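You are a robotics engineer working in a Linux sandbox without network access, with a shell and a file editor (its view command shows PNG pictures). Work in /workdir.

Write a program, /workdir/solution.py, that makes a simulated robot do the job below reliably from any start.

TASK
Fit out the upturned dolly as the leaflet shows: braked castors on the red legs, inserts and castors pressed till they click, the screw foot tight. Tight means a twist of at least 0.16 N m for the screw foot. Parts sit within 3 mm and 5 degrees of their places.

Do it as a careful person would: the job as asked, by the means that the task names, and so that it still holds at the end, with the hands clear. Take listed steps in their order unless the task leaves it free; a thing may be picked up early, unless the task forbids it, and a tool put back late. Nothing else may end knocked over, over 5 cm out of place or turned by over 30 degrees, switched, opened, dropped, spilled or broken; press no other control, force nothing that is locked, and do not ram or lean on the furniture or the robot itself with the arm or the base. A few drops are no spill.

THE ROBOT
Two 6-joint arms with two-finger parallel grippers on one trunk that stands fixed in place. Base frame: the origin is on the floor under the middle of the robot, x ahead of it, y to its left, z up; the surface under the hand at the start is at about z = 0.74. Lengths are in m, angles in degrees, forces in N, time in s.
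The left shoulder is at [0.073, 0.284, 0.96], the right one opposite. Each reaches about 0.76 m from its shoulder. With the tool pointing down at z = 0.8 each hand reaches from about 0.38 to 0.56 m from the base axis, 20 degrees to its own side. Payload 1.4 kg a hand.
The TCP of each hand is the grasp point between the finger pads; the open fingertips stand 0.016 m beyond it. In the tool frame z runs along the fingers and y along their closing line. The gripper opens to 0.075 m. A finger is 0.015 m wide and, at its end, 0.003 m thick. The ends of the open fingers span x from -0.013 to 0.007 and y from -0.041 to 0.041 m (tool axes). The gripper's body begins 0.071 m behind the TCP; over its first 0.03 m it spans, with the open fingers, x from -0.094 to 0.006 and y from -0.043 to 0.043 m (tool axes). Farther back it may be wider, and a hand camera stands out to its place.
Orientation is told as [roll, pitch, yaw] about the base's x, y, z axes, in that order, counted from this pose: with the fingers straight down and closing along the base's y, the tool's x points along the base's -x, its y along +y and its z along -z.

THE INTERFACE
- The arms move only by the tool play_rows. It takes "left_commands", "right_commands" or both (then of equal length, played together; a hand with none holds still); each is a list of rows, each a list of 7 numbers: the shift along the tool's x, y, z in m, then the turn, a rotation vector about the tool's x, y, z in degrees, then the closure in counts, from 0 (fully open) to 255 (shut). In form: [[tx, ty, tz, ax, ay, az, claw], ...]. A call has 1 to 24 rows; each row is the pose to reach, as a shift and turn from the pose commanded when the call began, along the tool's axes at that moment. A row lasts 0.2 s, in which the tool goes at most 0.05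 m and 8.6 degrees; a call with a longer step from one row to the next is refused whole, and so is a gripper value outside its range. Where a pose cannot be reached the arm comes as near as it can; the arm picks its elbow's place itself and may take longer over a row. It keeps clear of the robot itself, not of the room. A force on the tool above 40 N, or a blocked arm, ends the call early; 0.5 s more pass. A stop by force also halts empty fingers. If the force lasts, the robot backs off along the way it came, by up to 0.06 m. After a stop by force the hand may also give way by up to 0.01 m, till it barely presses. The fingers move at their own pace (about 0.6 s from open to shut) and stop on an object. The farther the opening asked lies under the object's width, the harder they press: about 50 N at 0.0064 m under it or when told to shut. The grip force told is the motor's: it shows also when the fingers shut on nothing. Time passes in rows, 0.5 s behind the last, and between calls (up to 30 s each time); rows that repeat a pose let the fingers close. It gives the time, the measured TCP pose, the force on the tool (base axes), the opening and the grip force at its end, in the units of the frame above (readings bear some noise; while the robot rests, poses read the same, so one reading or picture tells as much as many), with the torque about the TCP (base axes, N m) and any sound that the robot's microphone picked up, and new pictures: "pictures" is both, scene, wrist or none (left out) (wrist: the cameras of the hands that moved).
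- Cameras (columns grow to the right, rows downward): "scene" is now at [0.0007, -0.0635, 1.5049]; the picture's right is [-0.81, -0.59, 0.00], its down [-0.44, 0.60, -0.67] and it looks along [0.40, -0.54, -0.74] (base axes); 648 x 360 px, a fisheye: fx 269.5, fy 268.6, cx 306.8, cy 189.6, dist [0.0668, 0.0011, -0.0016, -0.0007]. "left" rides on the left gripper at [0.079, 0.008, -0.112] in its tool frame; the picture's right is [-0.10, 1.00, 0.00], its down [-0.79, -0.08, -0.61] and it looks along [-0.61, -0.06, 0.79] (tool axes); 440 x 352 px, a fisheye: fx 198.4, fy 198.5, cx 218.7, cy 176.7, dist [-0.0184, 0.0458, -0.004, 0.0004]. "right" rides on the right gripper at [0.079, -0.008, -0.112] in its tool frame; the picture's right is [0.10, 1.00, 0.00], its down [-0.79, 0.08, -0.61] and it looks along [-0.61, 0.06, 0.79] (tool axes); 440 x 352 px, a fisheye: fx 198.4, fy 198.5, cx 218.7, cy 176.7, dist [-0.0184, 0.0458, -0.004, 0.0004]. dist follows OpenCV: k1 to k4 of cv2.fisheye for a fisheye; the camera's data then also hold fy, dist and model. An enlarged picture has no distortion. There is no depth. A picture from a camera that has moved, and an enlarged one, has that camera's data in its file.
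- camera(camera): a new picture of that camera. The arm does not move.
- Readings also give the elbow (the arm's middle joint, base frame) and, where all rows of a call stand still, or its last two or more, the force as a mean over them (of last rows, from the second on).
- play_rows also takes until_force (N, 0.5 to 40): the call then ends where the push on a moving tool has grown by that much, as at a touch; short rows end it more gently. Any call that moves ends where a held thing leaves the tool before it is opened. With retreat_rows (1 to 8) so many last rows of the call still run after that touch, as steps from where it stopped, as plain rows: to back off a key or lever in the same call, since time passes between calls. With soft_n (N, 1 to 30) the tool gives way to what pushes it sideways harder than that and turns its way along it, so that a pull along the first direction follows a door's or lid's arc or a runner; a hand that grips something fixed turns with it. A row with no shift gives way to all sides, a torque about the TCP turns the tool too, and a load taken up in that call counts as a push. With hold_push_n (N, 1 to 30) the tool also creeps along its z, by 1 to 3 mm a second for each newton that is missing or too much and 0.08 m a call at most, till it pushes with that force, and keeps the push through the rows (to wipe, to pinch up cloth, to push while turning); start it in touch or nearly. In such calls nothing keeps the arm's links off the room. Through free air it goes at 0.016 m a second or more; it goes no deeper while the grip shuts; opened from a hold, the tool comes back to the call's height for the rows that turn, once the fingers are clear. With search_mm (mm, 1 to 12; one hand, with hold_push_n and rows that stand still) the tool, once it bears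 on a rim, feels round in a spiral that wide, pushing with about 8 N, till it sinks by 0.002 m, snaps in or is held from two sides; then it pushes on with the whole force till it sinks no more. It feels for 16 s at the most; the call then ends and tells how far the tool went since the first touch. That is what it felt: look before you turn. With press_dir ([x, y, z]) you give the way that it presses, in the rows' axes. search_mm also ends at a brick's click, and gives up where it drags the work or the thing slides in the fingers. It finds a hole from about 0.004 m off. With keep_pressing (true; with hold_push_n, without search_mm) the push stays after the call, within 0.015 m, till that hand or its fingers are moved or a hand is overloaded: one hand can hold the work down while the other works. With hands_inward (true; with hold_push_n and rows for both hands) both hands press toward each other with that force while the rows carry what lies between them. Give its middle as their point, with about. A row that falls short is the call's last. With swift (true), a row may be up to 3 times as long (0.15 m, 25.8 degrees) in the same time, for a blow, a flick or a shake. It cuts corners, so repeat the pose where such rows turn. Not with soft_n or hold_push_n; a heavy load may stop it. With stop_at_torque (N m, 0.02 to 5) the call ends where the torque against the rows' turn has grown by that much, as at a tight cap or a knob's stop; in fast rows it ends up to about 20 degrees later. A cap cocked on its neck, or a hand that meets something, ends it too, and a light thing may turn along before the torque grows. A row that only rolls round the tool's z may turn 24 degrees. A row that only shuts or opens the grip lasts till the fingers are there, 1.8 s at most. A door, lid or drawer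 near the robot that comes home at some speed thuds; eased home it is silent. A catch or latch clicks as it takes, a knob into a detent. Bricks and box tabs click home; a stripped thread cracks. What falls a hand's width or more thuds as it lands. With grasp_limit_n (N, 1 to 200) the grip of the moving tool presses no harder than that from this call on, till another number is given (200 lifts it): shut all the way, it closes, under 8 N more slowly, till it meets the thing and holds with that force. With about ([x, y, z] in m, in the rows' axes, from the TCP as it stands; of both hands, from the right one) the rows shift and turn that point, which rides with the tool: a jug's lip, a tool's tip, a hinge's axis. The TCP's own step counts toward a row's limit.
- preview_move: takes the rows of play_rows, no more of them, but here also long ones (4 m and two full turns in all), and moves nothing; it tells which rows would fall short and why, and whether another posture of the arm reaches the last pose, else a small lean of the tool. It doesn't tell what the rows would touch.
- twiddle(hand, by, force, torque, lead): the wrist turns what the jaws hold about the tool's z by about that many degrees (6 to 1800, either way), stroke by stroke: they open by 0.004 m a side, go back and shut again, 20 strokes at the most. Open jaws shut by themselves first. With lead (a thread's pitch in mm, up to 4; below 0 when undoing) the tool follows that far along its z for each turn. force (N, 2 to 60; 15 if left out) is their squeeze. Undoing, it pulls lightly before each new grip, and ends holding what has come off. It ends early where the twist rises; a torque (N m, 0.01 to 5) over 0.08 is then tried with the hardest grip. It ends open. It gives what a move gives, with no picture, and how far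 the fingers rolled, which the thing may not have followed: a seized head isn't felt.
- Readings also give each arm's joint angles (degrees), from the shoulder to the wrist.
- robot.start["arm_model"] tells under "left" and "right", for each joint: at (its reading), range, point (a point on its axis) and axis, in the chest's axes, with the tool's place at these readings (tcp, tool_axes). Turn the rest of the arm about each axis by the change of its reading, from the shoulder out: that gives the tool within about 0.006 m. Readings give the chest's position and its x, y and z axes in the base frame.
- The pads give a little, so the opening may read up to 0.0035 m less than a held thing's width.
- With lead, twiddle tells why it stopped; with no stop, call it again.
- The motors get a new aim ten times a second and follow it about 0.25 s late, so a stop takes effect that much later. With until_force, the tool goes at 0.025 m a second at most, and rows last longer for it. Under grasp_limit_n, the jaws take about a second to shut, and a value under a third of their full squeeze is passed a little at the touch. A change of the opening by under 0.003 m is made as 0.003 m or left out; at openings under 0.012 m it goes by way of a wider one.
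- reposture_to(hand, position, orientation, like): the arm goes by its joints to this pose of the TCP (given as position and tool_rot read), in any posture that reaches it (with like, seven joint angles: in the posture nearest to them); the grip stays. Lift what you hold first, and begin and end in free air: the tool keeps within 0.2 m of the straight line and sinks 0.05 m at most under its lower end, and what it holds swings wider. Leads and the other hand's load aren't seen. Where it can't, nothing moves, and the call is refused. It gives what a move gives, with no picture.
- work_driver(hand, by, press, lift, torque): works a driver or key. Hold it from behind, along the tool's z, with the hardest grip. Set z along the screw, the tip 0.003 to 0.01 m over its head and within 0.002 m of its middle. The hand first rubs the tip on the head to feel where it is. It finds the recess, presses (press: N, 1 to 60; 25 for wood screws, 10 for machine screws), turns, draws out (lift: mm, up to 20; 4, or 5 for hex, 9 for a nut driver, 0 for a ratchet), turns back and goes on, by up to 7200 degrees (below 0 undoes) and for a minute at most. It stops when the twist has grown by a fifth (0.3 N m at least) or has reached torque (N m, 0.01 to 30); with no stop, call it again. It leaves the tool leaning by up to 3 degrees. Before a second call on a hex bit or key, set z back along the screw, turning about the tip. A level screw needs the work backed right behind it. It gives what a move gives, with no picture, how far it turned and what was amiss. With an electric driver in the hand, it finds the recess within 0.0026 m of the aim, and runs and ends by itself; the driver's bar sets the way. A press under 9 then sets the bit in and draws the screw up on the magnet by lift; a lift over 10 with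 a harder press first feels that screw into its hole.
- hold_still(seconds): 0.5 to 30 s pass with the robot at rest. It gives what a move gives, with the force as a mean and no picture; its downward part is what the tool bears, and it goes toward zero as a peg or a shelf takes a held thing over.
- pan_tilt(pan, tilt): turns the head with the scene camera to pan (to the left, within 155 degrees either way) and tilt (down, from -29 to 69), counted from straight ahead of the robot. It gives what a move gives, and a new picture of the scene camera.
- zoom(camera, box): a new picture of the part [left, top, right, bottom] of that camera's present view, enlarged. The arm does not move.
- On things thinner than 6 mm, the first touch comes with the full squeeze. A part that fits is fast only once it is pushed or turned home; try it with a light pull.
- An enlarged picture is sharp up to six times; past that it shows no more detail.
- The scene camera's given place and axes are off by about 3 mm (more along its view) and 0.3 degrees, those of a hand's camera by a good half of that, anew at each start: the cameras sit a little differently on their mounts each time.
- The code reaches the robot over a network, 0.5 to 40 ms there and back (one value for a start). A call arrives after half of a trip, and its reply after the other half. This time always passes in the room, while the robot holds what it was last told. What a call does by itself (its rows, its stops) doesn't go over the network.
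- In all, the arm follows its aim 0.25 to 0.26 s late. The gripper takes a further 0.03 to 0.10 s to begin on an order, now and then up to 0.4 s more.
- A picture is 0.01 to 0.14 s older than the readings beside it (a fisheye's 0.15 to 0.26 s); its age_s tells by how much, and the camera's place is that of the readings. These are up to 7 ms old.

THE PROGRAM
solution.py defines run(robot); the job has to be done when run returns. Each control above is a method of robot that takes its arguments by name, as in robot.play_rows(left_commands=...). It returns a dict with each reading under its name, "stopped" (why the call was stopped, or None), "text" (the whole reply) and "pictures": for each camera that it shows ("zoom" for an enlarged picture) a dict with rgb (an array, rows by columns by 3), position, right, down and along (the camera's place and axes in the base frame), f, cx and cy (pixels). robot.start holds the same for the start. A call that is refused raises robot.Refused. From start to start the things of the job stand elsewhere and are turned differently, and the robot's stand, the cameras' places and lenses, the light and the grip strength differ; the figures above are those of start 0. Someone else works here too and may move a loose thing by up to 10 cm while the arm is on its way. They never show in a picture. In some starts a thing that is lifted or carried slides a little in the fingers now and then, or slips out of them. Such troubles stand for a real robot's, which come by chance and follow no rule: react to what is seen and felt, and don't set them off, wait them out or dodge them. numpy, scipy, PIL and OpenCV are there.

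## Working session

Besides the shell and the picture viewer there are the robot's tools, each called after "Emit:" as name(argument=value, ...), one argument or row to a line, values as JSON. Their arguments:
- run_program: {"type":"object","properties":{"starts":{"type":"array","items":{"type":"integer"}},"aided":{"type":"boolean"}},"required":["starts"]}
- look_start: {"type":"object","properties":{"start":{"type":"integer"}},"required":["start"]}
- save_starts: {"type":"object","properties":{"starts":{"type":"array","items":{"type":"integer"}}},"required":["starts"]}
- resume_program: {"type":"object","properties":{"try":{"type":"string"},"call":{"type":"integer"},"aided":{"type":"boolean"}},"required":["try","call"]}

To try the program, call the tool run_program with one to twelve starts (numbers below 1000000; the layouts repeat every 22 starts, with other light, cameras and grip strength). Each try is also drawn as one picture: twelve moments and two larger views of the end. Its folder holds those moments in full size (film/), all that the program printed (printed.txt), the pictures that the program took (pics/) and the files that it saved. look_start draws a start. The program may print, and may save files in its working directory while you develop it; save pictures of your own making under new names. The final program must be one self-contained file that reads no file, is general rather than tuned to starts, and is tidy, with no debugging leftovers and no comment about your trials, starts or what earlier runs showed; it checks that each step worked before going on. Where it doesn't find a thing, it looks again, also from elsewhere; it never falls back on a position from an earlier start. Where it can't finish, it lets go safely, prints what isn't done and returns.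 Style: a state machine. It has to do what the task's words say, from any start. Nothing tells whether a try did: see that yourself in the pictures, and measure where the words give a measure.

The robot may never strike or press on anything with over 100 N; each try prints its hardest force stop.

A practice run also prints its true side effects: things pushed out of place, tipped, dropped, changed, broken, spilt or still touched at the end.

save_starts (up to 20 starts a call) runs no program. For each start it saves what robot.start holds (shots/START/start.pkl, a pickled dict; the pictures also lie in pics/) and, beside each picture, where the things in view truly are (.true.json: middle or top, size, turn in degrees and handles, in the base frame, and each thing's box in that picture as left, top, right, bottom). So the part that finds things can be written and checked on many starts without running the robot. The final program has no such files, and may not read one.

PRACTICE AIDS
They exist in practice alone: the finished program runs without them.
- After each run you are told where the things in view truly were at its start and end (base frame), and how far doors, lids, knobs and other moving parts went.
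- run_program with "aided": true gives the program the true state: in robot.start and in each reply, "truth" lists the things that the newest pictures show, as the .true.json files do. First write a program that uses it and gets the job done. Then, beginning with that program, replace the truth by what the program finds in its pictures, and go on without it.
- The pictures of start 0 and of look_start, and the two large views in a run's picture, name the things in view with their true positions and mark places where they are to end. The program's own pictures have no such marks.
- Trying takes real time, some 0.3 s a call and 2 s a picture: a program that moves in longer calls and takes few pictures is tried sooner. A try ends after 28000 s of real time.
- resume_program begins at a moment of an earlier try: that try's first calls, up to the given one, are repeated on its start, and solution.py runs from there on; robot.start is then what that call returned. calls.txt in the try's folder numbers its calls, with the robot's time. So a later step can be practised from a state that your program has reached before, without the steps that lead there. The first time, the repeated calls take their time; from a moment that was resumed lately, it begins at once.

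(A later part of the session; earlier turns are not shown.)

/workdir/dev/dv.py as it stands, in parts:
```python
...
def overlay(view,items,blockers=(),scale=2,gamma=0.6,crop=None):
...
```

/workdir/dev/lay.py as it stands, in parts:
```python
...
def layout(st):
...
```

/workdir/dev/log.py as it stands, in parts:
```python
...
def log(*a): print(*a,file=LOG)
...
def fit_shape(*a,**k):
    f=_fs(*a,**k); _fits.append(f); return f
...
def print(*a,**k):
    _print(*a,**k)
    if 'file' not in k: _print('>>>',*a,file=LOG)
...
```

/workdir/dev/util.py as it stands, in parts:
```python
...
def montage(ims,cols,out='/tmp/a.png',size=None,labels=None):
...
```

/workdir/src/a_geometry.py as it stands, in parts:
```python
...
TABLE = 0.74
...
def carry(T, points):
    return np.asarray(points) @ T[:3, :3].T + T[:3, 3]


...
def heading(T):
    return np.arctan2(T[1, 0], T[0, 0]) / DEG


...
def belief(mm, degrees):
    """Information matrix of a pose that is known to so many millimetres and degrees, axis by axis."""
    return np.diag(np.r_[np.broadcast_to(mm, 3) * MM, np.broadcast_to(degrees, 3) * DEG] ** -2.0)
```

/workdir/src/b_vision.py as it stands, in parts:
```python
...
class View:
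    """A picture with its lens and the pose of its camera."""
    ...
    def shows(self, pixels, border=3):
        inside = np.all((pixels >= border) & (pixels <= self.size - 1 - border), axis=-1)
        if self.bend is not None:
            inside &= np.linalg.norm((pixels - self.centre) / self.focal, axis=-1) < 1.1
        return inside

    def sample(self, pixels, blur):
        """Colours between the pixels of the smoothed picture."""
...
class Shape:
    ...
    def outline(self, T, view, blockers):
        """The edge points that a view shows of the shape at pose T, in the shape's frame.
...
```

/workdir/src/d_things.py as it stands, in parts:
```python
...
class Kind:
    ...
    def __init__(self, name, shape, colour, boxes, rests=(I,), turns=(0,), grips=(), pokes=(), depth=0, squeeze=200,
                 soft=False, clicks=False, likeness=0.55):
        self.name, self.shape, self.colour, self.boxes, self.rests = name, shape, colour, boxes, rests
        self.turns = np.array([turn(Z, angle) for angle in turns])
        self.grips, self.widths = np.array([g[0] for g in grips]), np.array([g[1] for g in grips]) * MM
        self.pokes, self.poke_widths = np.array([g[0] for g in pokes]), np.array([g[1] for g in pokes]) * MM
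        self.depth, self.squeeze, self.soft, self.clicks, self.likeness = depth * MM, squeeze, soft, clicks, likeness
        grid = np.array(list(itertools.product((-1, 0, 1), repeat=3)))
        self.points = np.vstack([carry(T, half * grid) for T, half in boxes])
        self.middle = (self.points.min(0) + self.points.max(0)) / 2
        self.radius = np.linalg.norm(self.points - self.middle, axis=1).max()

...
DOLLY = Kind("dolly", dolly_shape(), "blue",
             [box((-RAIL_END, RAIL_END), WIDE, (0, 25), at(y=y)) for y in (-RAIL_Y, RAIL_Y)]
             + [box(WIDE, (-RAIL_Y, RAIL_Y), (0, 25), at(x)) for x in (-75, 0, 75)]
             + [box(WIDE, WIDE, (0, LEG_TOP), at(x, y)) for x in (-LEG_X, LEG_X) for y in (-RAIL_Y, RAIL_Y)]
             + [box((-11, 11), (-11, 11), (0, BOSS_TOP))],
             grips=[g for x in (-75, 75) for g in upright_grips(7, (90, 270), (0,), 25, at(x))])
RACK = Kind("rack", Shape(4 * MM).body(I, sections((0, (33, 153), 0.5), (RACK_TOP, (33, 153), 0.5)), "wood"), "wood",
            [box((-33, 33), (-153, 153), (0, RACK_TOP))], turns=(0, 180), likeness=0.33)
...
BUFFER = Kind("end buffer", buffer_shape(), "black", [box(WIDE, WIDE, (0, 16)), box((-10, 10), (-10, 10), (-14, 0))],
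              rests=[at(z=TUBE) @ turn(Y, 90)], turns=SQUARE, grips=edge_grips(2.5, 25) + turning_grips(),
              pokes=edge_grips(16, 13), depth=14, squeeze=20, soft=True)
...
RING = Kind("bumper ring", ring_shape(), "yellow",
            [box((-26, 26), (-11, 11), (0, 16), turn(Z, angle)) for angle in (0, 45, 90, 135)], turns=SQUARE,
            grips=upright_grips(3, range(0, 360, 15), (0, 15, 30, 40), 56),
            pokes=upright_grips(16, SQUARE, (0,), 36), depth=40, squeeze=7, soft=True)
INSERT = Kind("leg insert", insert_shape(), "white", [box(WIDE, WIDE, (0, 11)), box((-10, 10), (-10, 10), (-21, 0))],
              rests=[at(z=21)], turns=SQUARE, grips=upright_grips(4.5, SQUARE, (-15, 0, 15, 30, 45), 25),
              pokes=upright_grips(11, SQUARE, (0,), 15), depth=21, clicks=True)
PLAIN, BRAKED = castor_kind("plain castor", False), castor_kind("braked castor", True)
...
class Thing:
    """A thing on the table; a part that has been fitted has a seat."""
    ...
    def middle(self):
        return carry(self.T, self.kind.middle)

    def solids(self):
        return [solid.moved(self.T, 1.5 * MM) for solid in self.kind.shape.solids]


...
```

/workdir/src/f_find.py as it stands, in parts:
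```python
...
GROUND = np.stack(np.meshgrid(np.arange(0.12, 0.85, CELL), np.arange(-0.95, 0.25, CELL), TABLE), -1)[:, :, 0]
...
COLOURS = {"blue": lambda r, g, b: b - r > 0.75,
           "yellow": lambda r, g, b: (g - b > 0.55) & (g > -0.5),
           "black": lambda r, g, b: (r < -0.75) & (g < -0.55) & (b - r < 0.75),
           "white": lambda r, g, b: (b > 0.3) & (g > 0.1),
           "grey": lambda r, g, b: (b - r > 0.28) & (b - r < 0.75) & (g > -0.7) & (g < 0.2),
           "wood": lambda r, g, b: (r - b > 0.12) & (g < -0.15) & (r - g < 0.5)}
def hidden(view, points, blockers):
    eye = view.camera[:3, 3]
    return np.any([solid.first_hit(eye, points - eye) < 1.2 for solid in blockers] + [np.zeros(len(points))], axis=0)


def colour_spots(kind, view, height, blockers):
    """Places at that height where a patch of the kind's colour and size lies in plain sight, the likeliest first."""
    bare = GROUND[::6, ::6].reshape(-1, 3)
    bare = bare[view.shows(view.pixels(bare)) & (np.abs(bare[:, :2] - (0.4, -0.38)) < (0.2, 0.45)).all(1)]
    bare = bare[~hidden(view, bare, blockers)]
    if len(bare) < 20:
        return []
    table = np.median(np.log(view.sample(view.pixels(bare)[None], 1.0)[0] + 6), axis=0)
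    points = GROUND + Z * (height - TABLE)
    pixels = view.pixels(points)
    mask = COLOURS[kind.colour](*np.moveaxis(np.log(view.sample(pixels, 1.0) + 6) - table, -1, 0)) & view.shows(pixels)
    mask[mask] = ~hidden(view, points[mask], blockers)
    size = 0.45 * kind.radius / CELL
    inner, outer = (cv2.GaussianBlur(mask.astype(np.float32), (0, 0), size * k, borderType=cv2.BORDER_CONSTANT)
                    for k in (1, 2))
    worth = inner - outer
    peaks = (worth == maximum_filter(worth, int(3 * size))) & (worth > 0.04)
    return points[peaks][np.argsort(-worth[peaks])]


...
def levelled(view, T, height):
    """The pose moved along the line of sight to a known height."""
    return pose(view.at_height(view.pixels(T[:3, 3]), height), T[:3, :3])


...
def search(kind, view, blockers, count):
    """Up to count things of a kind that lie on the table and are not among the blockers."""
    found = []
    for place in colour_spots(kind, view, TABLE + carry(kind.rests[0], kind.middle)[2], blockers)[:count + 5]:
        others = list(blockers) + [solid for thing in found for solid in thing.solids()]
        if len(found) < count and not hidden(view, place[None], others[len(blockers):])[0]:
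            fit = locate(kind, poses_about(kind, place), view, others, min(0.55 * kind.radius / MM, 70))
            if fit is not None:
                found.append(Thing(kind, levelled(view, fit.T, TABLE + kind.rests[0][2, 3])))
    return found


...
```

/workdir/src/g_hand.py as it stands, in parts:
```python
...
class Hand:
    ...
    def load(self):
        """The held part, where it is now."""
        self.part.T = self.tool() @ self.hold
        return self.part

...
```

View /workdir/runs/028_start1/film.png

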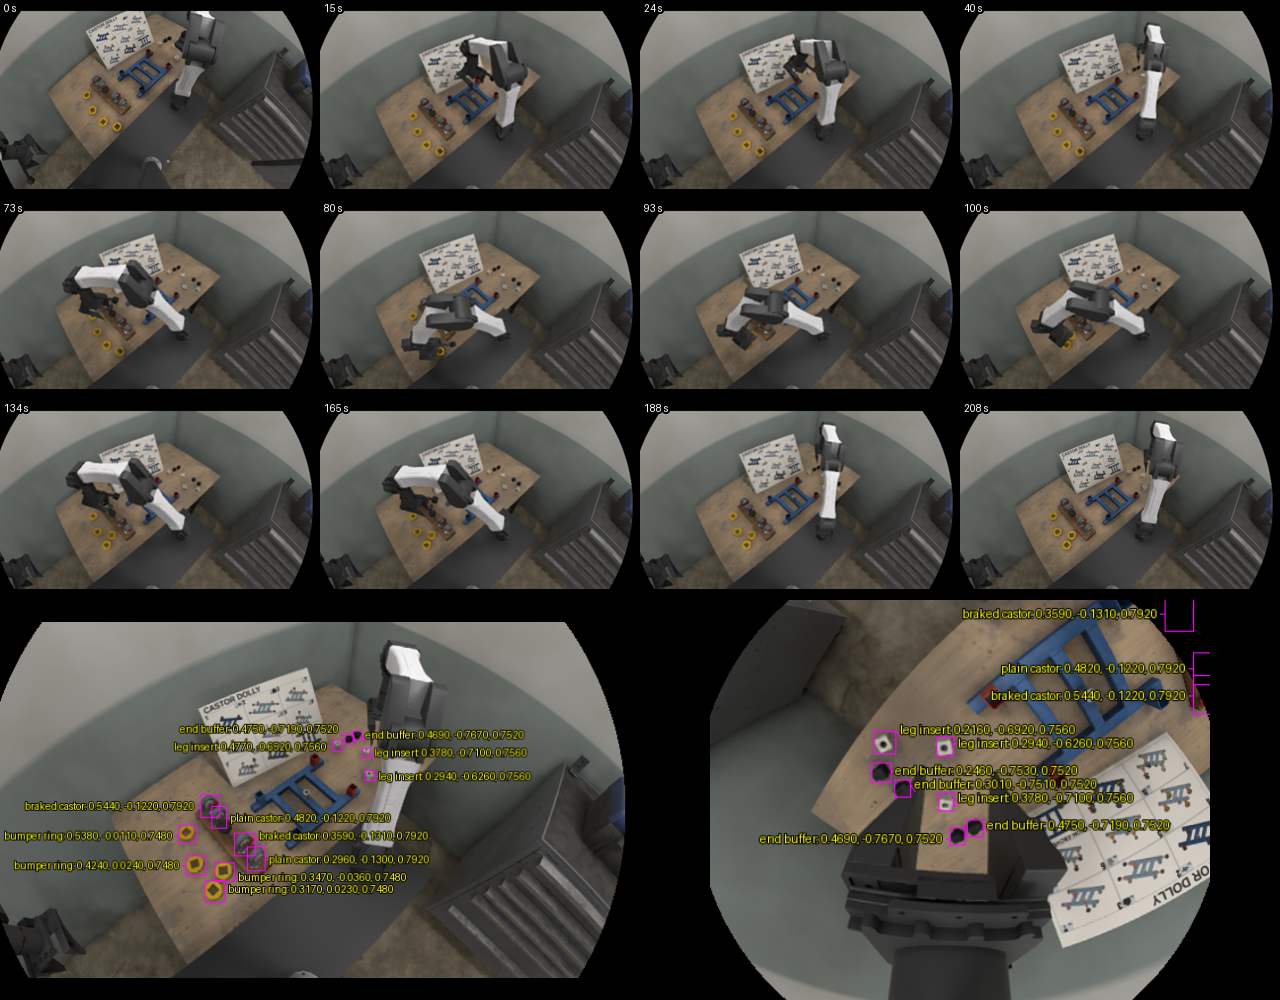

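```bash
cd /workdir && ls runs/028_start1/pics | head -40; cat dev/util.py; cat dev/dv.py; cat dev/lay.py; ls dev; ls runs
```

```text
000_left.json
000_left.png
000_right.json
000_right.png
000_scene.json
000_scene.png
004_scene.json
004_scene.png
005_zoom.json
005_zoom.png
006_zoom.json
006_zoom.png
007_zoom.json
007_zoom.png
010_zoom.json
010_zoom.png
012_zoom.json
012_zoom.png
016_zoom.json
016_zoom.png
018_zoom.json
018_zoom.png
022_zoom.json
022_zoom.png
025_zoom.json
025_zoom.png
029_zoom.json
029_zoom.png
033_zoom.json
033_zoom.png
042_zoom.json
042_zoom.png
052_zoom.json
052_zoom.png
054_zoom.json
054_zoom.png
058_zoom.json
058_zoom.png
062_zoom.json
062_zoom.png
import json, numpy as np, cv2
from PIL import Image
from scipy.spatial.transform import Rotation as Rot
np.set_printoptions(precision=4, suppress=True, linewidth=170)
def load(path):
    path=path.replace('.png','').replace('.json','')
    d=json.load(open(path+'.json'))
    for k in ('position','right','down','along','dist'):
        if k in d: d[k]=np.array(d[k])
    d['rgb']=np.array(Image.open(path+'.png').convert('RGB'))
    return d
def camR(p): 
    R=np.stack([p['right'],p['down'],p['along']],1); u,s,v=np.linalg.svd(R); return u@v
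def ray(p,uv):
    uv=np.atleast_2d(np.array(uv,float))
    x=(uv[:,0]-p['cx'])/p['f']; y=(uv[:,1]-p['cy'])/p.get('fy',p['f'])
    if 'dist' in p:
        td=np.hypot(x,y); th=td.copy(); k=p['dist']
        for _ in range(10):
            t2=th*th; th=td/(1+t2*(k[0]+t2*(k[1]+t2*(k[2]+t2*k[3]))))
        s=np.sin(th)/np.maximum(td,1e-9); d=np.stack([x*s,y*s,np.cos(th)],1)
    else:
        d=np.stack([x,y,np.ones_like(x)],1); d/=np.linalg.norm(d,axis=1,keepdims=True)
    return d@camR(p).T
def onz(p,uv,z):
    d=ray(p,uv); return p['position']+d*((z-p['position'][2])/d[:,2])[:,None]
def proj(p,X):
    c=(np.atleast_2d(X)-p['position'])@camR(p)
    if 'dist' in p:
        r=np.hypot(c[:,0],c[:,1]); th=np.arctan2(r,c[:,2]); k=p['dist']; t2=th*th
        s=th*(1+t2*(k[0]+t2*(k[1]+t2*(k[2]+t2*k[3]))))/np.maximum(r,1e-9)
    else: s=1/c[:,2]
    return np.stack([p['cx']+p['f']*c[:,0]*s,p['cy']+p.get('fy',p['f'])*c[:,1]*s],1)
def montage(ims,cols,out='/tmp/a.png',size=None,labels=None):
    ims=[np.array(Image.open(i).convert('RGB')) if isinstance(i,str) else i for i in ims]
    if size: ims=[cv2.resize(i,(size,int(i.shape[0]*size/i.shape[1])),interpolation=cv2.INTER_AREA if size<i.shape[1] else cv2.INTER_CUBIC) for i in ims]
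    h=max(i.shape[0] for i in ims); w=max(i.shape[1] for i in ims); rows=(len(ims)+cols-1)//cols
    W=np.zeros((rows*h,cols*w,3),np.uint8)
    for k,i in enumerate(ims):
        i=i.copy()
        if labels: cv2.putText(i,str(labels[k]),(4,16),0,0.5,(255,255,0),1,cv2.LINE_AA)
        W[(k//cols)*h:(k//cols)*h+i.shape[0],(k%cols)*w:(k%cols)*w+i.shape[1]]=i
    Image.fromarray(W).save(out)
def plot(series,out='/tmp/a.png',cols=3,size=400):
    """series: list of (title,[(x,y,colour),...],(x0,x1,y0,y1))"""
    ims=[]
    for title,sets,(x0,x1,y0,y1) in series:
        im=np.full((size,size,3),255,np.uint8); f=lambda x,y:(int((x-x0)/(x1-x0)*size),int((y1-y)/(y1-y0)*size))
        sx=10**np.floor(np.log10((x1-x0)/2.5)); sy=10**np.floor(np.log10((y1-y0)/2.5))
        for g in np.arange(np.ceil(x0/sx),x1/sx)*sx: cv2.line(im,f(g,y0),f(g,y1),(0,0,0) if abs(g)<1e-9 else (220,220,220))
        for g in np.arange(np.ceil(y0/sy),y1/sy)*sy: cv2.line(im,f(x0,g),f(x1,g),(0,0,0) if abs(g)<1e-9 else (220,220,220))
        for xs,ys,c in sets:
            for x,y in zip(xs,ys):
                if np.isfinite(x+y): cv2.circle(im,f(x,y),2,c,-1)
        cv2.putText(im,f'{title} grid {sx:g},{sy:g}',(4,14),0,.45,(0,0,0),1,cv2.LINE_AA); cv2.rectangle(im,(0,0),(size-1,size-1),(0,0,0)); ims.append(im)
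    montage(ims,cols,out)
import sys,glob,pickle,time
from util import *
for f in sorted(glob.glob('/workdir/src/[a-y]_*.py')):
    exec(compile(open(f).read(),f,'exec'),globals())
def overlay(view,items,blockers=(),scale=2,gamma=0.6,crop=None):
    im=(255*(view.rgb/255.)**gamma).astype(np.uint8)
    im=cv2.resize(im,None,fx=scale,fy=scale,interpolation=cv2.INTER_CUBIC)
    for shape,T in items:
        pts,pix,nrm,keys=shape.outline(T,view,blockers)
        if not len(pts): continue
        off,st=find_edges(view,pix,nrm,keys,3)
        for u,o,s in zip(pix,off,st):
            c=(0,255,0) if s>.3 and abs(o)<1 else (255,255,0) if s>.3 else (255,0,255)
            cv2.circle(im,tuple(np.int32(((u+.5)*scale-.5)*16)),16,c,-1,cv2.LINE_AA,4)
    if crop: im=im[int(crop[1]*scale):int(crop[3]*scale),int(crop[0]*scale):int(crop[2]*scale)]
    return im
from scipy.spatial import cKDTree
def fit_dims(build,P,free,obs,reaches=(3,2,1.5,1,.7,.7),verbose=True,sig=5):
    """obs: list of dict(views,T,prior,blockers). Joint fit of dims and poses"""
    P=dict(P)
    for reach in reaches:
        s=build(P); alt=[build({**P,k:P[k]+0.05}) for k in free]
        H=np.eye(len(free))/sig**2; g=np.zeros(len(free)); n=0; ne=0
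        for o in obs:
            f=fit_shape(s,o.get('T0',o['T']),o['views'],o['prior'],(reach,),o['blockers'],start=o['T']); o['T']=f.T; o['fit']=f
            Js=[];rs=[];ws=[]
            for v in o['views']:
                pts,pix,nrm,keys=s.outline(f.T,v,o['blockers'])
                if len(pts)<5: continue
                off,st,sl,sc=edge_system(s,f.T,v,o['blockers'],reach)
                cols=[]
                for a in alt:
                    p2,x2,n2,k2=a.outline(f.T,v,o['blockers'])
                    d,i=cKDTree(np.c_[p2,n2*.002]).query(np.c_[pts,nrm*.002])
                    c=dot(x2[i]-pix,nrm)/0.05; c[np.abs(c)>3*sc]=0; cols.append(c)
                noise=np.hypot(.3,.12*sc); width=np.maximum(.4*reach*sc,2*noise)
                Js.append(np.c_[sl,np.array(cols).T]); rs.append(off); ws.append(st/(1+(off/width)**2)**2/(8*noise**2))
            if not Js: continue
            J=np.vstack(Js); r=np.concatenate(rs); w=np.concatenate(ws)
            A=J.T@(J*w[:,None]); b=J.T@(w*r); A[:6,:6]+=o['prior']; b[:6]+=o['prior']@to_step(inverse(f.T)@o.get('T0',f.T))
            K=np.linalg.solve(A[:6,:6],A[:6,6:]); H+=A[6:,6:]-A[6:,:6]@K; g+=b[6:]-K.T@b[:6]; n+=f.found; ne+=f.found/max(f.share,1e-6)
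        d=np.linalg.solve(H,g)
        for k,x in zip(free,d): P[k]+=x
        if verbose: print(reach,'share %.2f'%(n/max(ne,1)),' '.join('%s=%.2f'%(k,P[k]) for k in free))
    print('sd',' '.join('%s=%.2f'%(k,x) for k,x in zip(free,np.sqrt(np.diag(np.linalg.inv(H))))))
    return P
def gripper0(T,w,grow=2*MM):
    out=[]
    for s in(-1,1):
        lv=[(16,-8,3),(-12,-34,8),(-60,-94,29),(-74,-94,29)]
        for a,b in ((0,2),(1,4)):
            out.append(Solid([(x*MM,s*(w/2+y*MM),z*MM) for z,x0,t in lv[a:b] for x in(x0,7.5) for y in(0,t)],grow=grow).moved(T))
    out.append(Solid(np.array(list(itertools.product((-94,7),(-48,48),(-98,-60))))*MM,grow=grow).moved(T))
    out.append(Solid(prism([(-.22,.031,.031),(-.09,.031,.031)])+(-.044,0,0),grow=grow).moved(T))
    return out
def readT(r,side='right'):
    return pose(r[side+'_position'],Rotation.from_euler('xyz',r[side+'_tool_rot'],degrees=True).as_matrix()@np.diag([-1.,1,-1]))
from dv import *
def layout(st):
    seen=[]
    for f in sorted(glob.glob(f'/workdir/shots/{st}/pics/*.true.json')):
        d=json.load(open(f))
        for t in (d if isinstance(d,list) else d['things']):
            if not any(t['centre']==u['centre'] for u in seen): seen.append(t)
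    D=Thing(DOLLY,shift(.37,-.39,.74)@turn(Z,-90)); L=[D]
    for t in seen:
        T=pose(t['centre'])@turn(Z,t['yaw']); k={k.name:k for k in(BUFFER,RING,INSERT,PLAIN,BRAKED)}.get(t['name'])
        if k is None: continue
        if k is BUFFER: T=T@turn(Y,-90)
        L.append(Thing(k,T@pose(-k.middle)))
    C=[t for t in L if t.kind in(PLAIN,BRAKED)]; c=np.mean([t.T[:3,3] for t in C],0); a=heading(C[0].T)
    L.append(Thing(RACK,shift(c[0],c[1],.74)@turn(Z,a))); L.append(Thing(FOOT,shift(c[0],c[1],.772)))
    return L
if __name__=='__main__':
  for st in range(20):
    L=layout(st); S=Space([t for t in L if t.kind is not DOLLY]); out=[]
    for seat in leaflet_steps()[0][:2]:
        G=BUFFER.grips; T=np.array([L[0].T@seat.T@s@g for g in G[:7] for s in BUFFER.turns]); T=T[T[:,2,2]<-.5]
        back=pose(L[0].T[:3,:3]@seat.T[:3,2]*.017)
        out.append(np.round(S.clearance(back@T,hand_balls(.025),floor=1)*1e3).astype(int))
        out.append(np.round(S.clearance((back@L[0].T@seat.T)[None],np.c_[BUFFER.corners,np.zeros(16)],floor=1)*1e3).astype(int))
    print(st,len(L),L[-2].T[:2,3],round(heading(L[-2].T)),*out)
build.sh
chk.py
dv.py
e1.py
e2.py
g1.py
h1.py
h2.py
k1.py
k2.py
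k3.py
lay.py
lib0.py
lib1.py
log.py
m1.py
m10.py
m11.py
m2.py
m3.py
m4.py
m5.py
m6.py
m7.py
m8.py
m9.py
n1.py
n10.py
n11.py
n2.py
n3.py
n4.py
n5.py
n6.py
n7.py
n8.py
n9.py
p1.py
p2.py
t1.py
t10.py
t11.py
t12.py
t13.py
t14.py
t15.py
t16.py
t17.py
t18.py
t2.py
t3.py
t4.py
t5.py
t6.py
t7.py
t8.py
t9.py
util.py
z1.py
002_start1
003_start1
004_start1
005_start1
006_start1
006_start3
006_start8
007_start1
008_start1
009_start1
010_start1
011_start2
011_start3
012_start2
013_start1
013_start7
014_start7
014_start9
015_start1
016_start0
016_start1
016_start10
016_start11
016_start2
016_start3
016_start4
016_start5
016_start6
016_start7
016_start8
016_start9
017_start1
018_start1
019_start1
020_start1
021_start1
022_start1
023_start1
024_start1
025_start1
026_start1
027_start1
028_start1
```

```bash
cd /workdir && cut -c1-150 runs/028_start1/calls.txt | head -40; ls runs/028_start1/pics | grep png | tr '\n' ' '; cd dev; rm -f /tmp/a.png; python -c "
from util import *
r='../runs/028_start1/pics/'
montage([r+n+'.png' for n in ('004_scene','005_zoom','006_zoom','007_zoom','022_zoom','025_zoom')],3,size=520)"
```

```text
1 0.7 s reposture_to
2 1.8 s play_rows
3 2.5 s reposture_to
4 3.7 s pan_tilt
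5 3.7 s zoom
6 3.7 s zoom
7 3.8 s zoom
8 15.4 s play_rows
9 15.4 s zoom
10 19.5 s play_rows
11 19.6 s zoom
12 24.3 s play_rows
13 25.0 s play_rows
14 25.0 s zoom
15 28.9 s play_rows
16 28.9 s zoom
17 33.7 s play_rows
18 35.0 s play_rows
19 35.0 s zoom
20 40.3 s play_rows
21 40.3 s zoom
22 46.6 s play_rows
23 47.9 s play_rows
24 47.9 s zoom
25 72.8 s play_rows
26 75.7 s play_rows
27 75.8 s zoom
28 77.5 s play_rows
29 79.7 s play_rows
30 81.3 s play_rows
31 84.3 s play_rows
32 86.0 s play_rows
33 89.6 s play_rows
34 89.6 s zoom
35 91.0 s play_rows
36 92.7 s play_rows
37 93.6 s play_rows
38 95.1 s play_rows
39 96.6 s play_rows
40 100.3 s play_rows
000_left.png 000_right.png 000_scene.png 004_scene.png 005_zoom.png 006_zoom.png 007_zoom.png 010_zoom.png 012_zoom.png 016_zoom.png 018_zoom.png 022_zoom.png 025_zoom.png 029_zoom.png 033_zoom.png 042_zoom.png 052_zoom.png 054_zoom.png 058_zoom.png 062_zoom.png 066_zoom.png 070_zoom.png 074_zoom.png 077_zoom.png 
```

View /tmp/a.png

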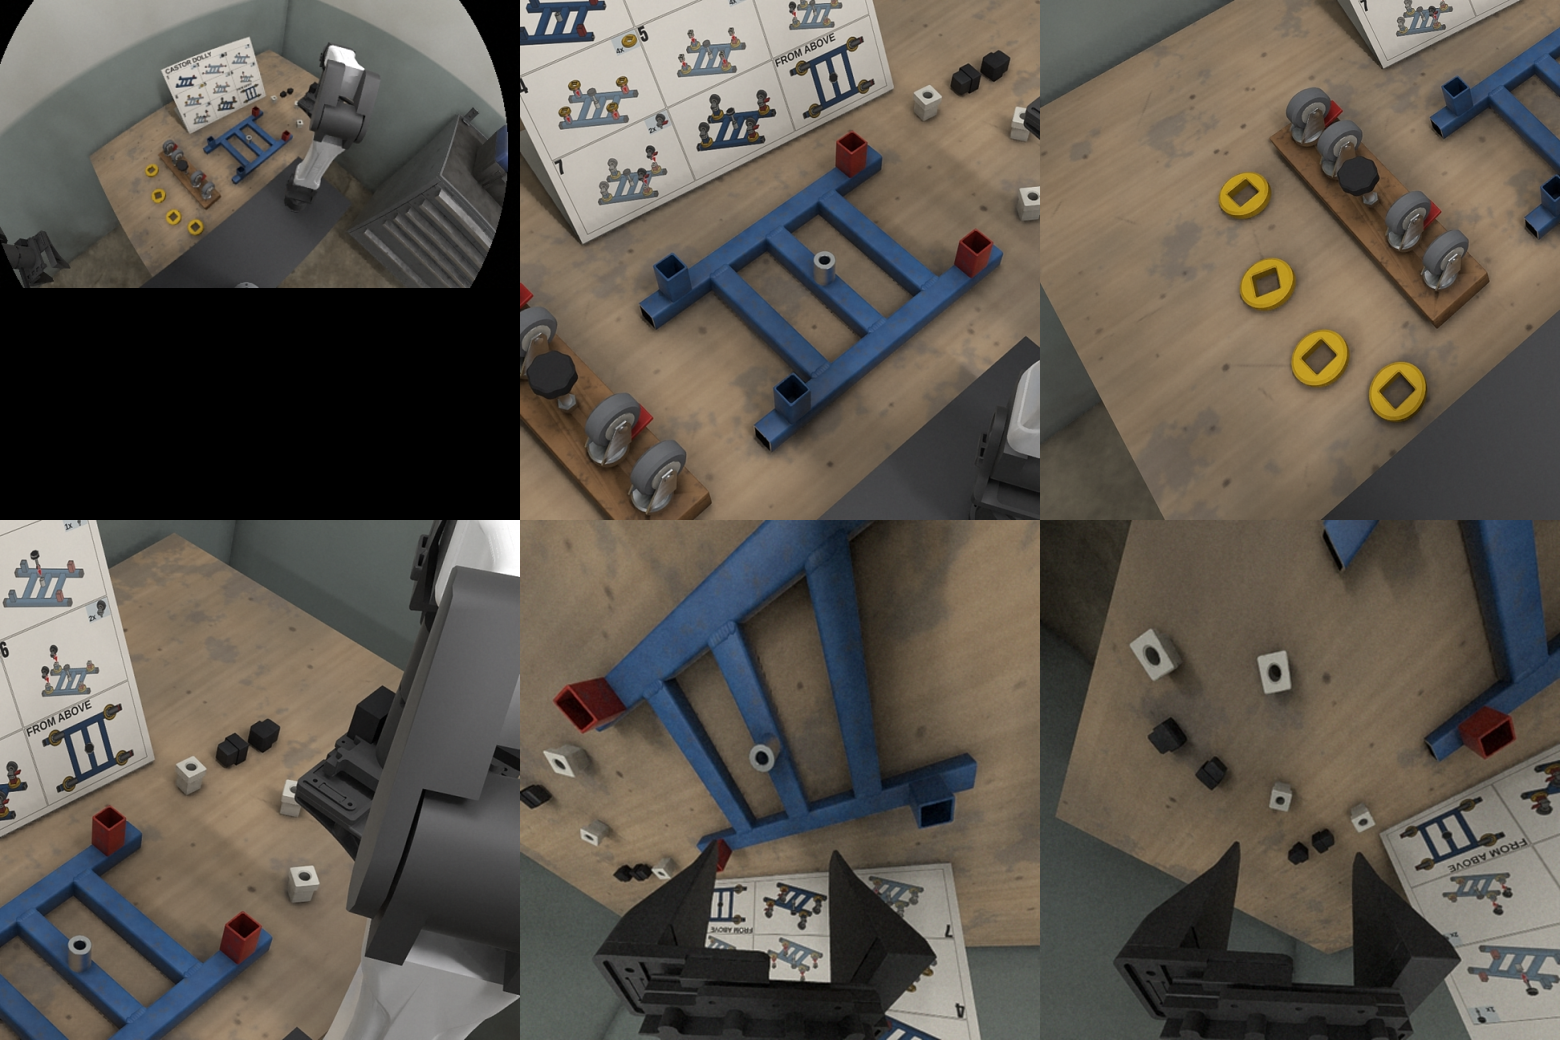

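```bash
cd /workdir/dev; rm -f /tmp/a.png; cat > q1.py <<'E'
from lay import *
r='../runs/028_start1/pics/'
L=layout(1); R=[t for t in L if t.kind is RACK][0]; print(R.T[:3,3],heading(R.T))
ims=[]
for n in ('006_zoom','029_zoom','062_zoom'):
    v=View(load(r+n))
    if n!='006_zoom':
        f=fit_shape(DOLLY.shape,L[0].T,[v],belief(10,4),(16,10,6,4,2,1)); print(f.share,f.found)
        C=[t for t in L if t.kind in(PLAIN,BRAKED,RING)]
    ims.append(overlay(v,[(RACK.shape,R.T)],[],1))
montage(ims,3,size=600)
E
python q1.py
```

```text
[ 0.4196 -0.114   0.74  ] -87.0
0.7463768115942029 206
0.7554744525547445 207
```

View /tmp/a.png

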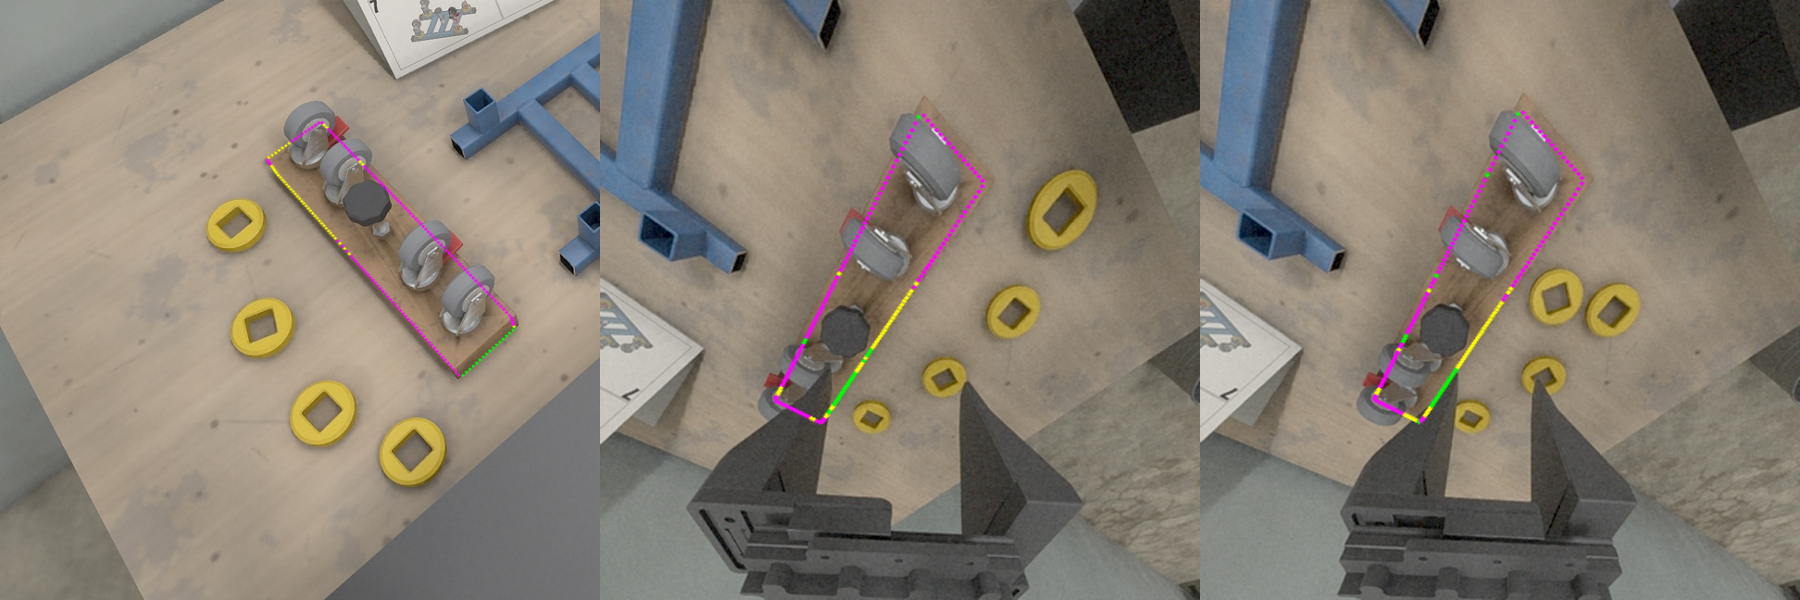

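```bash
cd /workdir && python - <<'E'
import re
def sub(f,a,b):
    s=open(f).read(); assert s.count(a)==1,(f,a,s.count(a)); open(f,'w').write(s.replace(a,b))
f='src/f_find.py'
sub(f,'''def colour_spots(kind, view, height, blockers):
    """Places at that height where a patch of the kind's colour and size lies in plain sight, the likeliest first."""
    bare = GROUND[::6, ::6].reshape(-1, 3)
    bare = bare[view.shows(view.pixels(bare)) & (np.abs(bare[:, :2] - (0.4, -0.38)) < (0.2, 0.45)).all(1)]
    bare = bare[~hidden(view, bare, blockers)]
    if len(bare) < 20:
        return []
    table = np.median(np.log(view.sample(view.pixels(bare)[None], 1.0)[0] + 6), axis=0)
    points = GROUND + Z * (height - TABLE)
    pixels = view.pixels(points)
    mask = COLOURS[kind.colour](*np.moveaxis(np.log(view.sample(pixels, 1.0) + 6) - table, -1, 0)) & view.shows(pixels)
''','''def table_tone(view, blockers):
    """The logarithms of the table's colour in a view, or None if too little of it shows."""
    bare = GROUND[::3, ::3].reshape(-1, 3)
    bare = bare[view.shows(view.pixels(bare)) & (np.abs(bare[:, :2] - (0.4, -0.38)) < (0.2, 0.45)).all(1)]
    bare = bare[~hidden(view, bare, blockers)]
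    return np.median(np.log(view.sample(view.pixels(bare)[None], 1.0)[0] + 6), axis=0) if len(bare) > 30 else None


def coloured(kind, view, pixels, tone):
    return COLOURS[kind.colour](*np.moveaxis(np.log(view.sample(pixels, 1.0) + 6) - tone, -1, 0)) & view.shows(pixels)


def filled(kind, T, view, blockers, tone):
    """The share of a thing's outline that has the thing's colour on its inner side."""
    _, pixels, normals, _ = kind.shape.outline(T, view, blockers)
    return coloured(kind, view, (pixels - 3 * normals)[None], tone).mean()


def colour_spots(kind, view, height, blockers, tone):
    """Places at that height where a patch of the kind's colour and size lies in plain sight, the likeliest first."""
    points = GROUND + Z * (height - TABLE)
    mask = coloured(kind, view, view.pixels(points), tone)
''')
sub(f,'''    found = []
    for place in colour_spots(kind, view, TABLE + carry(kind.rests[0], kind.middle)[2], blockers)[:count + 5]:
''','''    found, tone = [], table_tone(view, blockers)
    if tone is None:
        return found
    for place in colour_spots(kind, view, TABLE + carry(kind.rests[0], kind.middle)[2], blockers, tone)[:count + 5]:
''')
sub(f,'''            if fit is not None:
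                found.append(Thing(kind, levelled(view, fit.T, TABLE + kind.rests[0][2, 3])))''','''            if fit is not None and filled(kind, fit.T, view, others, tone) >= kind.solidity:
                found.append(Thing(kind, levelled(view, fit.T, TABLE + kind.rests[0][2, 3])))''')
sub('src/d_things.py','soft=False, clicks=False, likeness=0.55):','soft=False, clicks=False, likeness=0.55, solidity=0.0):')
sub('src/d_things.py','''        grid = np.array(list(itertools.product((-1, 0, 1), repeat=3)))''','''        self.solidity = solidity
        grid = np.array(list(itertools.product((-1, 0, 1), repeat=3)))''')
E
cat > dev/q2.py <<'E'
from lay import *
import sys
r='../runs/028_start1/pics/'
L=layout(1)
fix=[t for t in L if t.kind in(DOLLY,RACK)]
for n in sys.argv[1:]:
    v=View(load(r+n)); B=[s for t in fix for s in t.solids()]
    tone=table_tone(v,B)
    for k in (BUFFER,RING,INSERT):
        for t in search(k,v,B,6):
            d=min(np.linalg.norm(t.middle()-u.middle()) for u in L if u.kind is k)
            f=fit_shape(k.shape,t.T,[v],belief(3,3),(2,1,.8),B)
            print(n,k.name,t.middle().round(3),'err %.0f'%(d*1e3),'share %.2f %d'%(f.share,f.found),'filled %.2f'%filled(k,f.T,v,B,tone))
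E
cd dev; python q2.py 005_zoom 006_zoom 007_zoom 025_zoom 029_zoom
```

```text
005_zoom end buffer [ 0.478 -0.72   0.752] err 3 share 0.88 117 filled 1.00
005_zoom end buffer [ 0.471 -0.768  0.752] err 2 share 0.98 130 filled 1.00
005_zoom end buffer [ 0.376 -0.736  0.753] err 76 share 0.74 46 filled 0.79
005_zoom leg insert [ 0.479 -0.653  0.756] err 2 share 0.91 169 filled 0.50
006_zoom end buffer [ 0.545 -0.079  0.753] err 644 share 0.90 57 filled 0.97
006_zoom end buffer [ 0.498 -0.082  0.753] err 638 share 0.84 53 filled 0.95
006_zoom end buffer [ 0.427 -0.085  0.753] err 636 share 0.82 53 filled 0.95
006_zoom end buffer [ 0.242 -0.02   0.753] err 733 share 0.62 91 filled 0.26
006_zoom end buffer [ 0.288 -0.092  0.753] err 655 share 0.82 55 filled 0.93
006_zoom bumper ring [ 0.538 -0.012  0.748] err 1 share 0.97 269 filled 0.94
006_zoom bumper ring [0.424 0.022 0.748] err 2 share 0.96 266 filled 0.94
006_zoom bumper ring [0.317 0.021 0.748] err 2 share 0.94 265 filled 0.94
006_zoom bumper ring [ 0.237 -0.02   0.748] err 3 share 0.97 291 filled 0.93
006_zoom leg insert [ 0.646 -0.346  0.756] err 349 share 0.70 26 filled 0.76
007_zoom end buffer [ 0.259 -0.933  0.752] err 180 share 0.66 63 filled 0.73
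007_zoom end buffer [ 0.477 -0.719  0.752] err 2 share 0.86 115 filled 1.00
007_zoom end buffer [ 0.47  -0.767  0.752] err 1 share 0.98 129 filled 1.00
007_zoom leg insert [ 0.478 -0.652  0.756] err 1 share 0.81 149 filled 0.49
007_zoom leg insert [ 0.296 -0.626  0.756] err 2 share 0.88 165 filled 0.50
025_zoom end buffer [ 0.297 -0.75   0.752] err 4 share 0.71 101 filled 0.91
025_zoom end buffer [ 0.473 -0.72   0.753] err 2 share 1.00 129 filled 1.00
025_zoom end buffer [ 0.243 -0.75   0.752] err 4 share 1.00 139 filled 1.00
025_zoom end buffer [ 0.465 -0.768  0.753] err 4 share 1.00 129 filled 1.00
025_zoom leg insert [ 0.476 -0.653  0.756] err 1 share 0.98 165 filled 0.69
025_zoom leg insert [ 0.293 -0.623  0.756] err 3 share 1.00 132 filled 1.00
025_zoom leg insert [ 0.213 -0.688  0.756] err 5 share 0.93 162 filled 0.69
025_zoom leg insert [ 0.376 -0.709  0.756] err 2 share 0.96 168 filled 0.70
029_zoom end buffer [ 0.819 -0.251  0.752] err 581 share 0.55 71 filled 0.43
029_zoom end buffer [0.422 0.078 0.752] err 799 share 0.55 80 filled 1.00
029_zoom end buffer [ 0.866 -0.158  0.753] err 683 share 0.56 84 filled 0.99
029_zoom bumper ring [ 0.534 -0.015  0.748] err 6 share 0.96 246 filled 1.00
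029_zoom bumper ring [0.421 0.021 0.748] err 4 share 0.95 260 filled 0.99
029_zoom bumper ring [0.314 0.024 0.748] err 4 share 0.95 277 filled 0.95
029_zoom bumper ring [ 0.231 -0.015  0.748] err 6 share 0.95 260 filled 0.91
```

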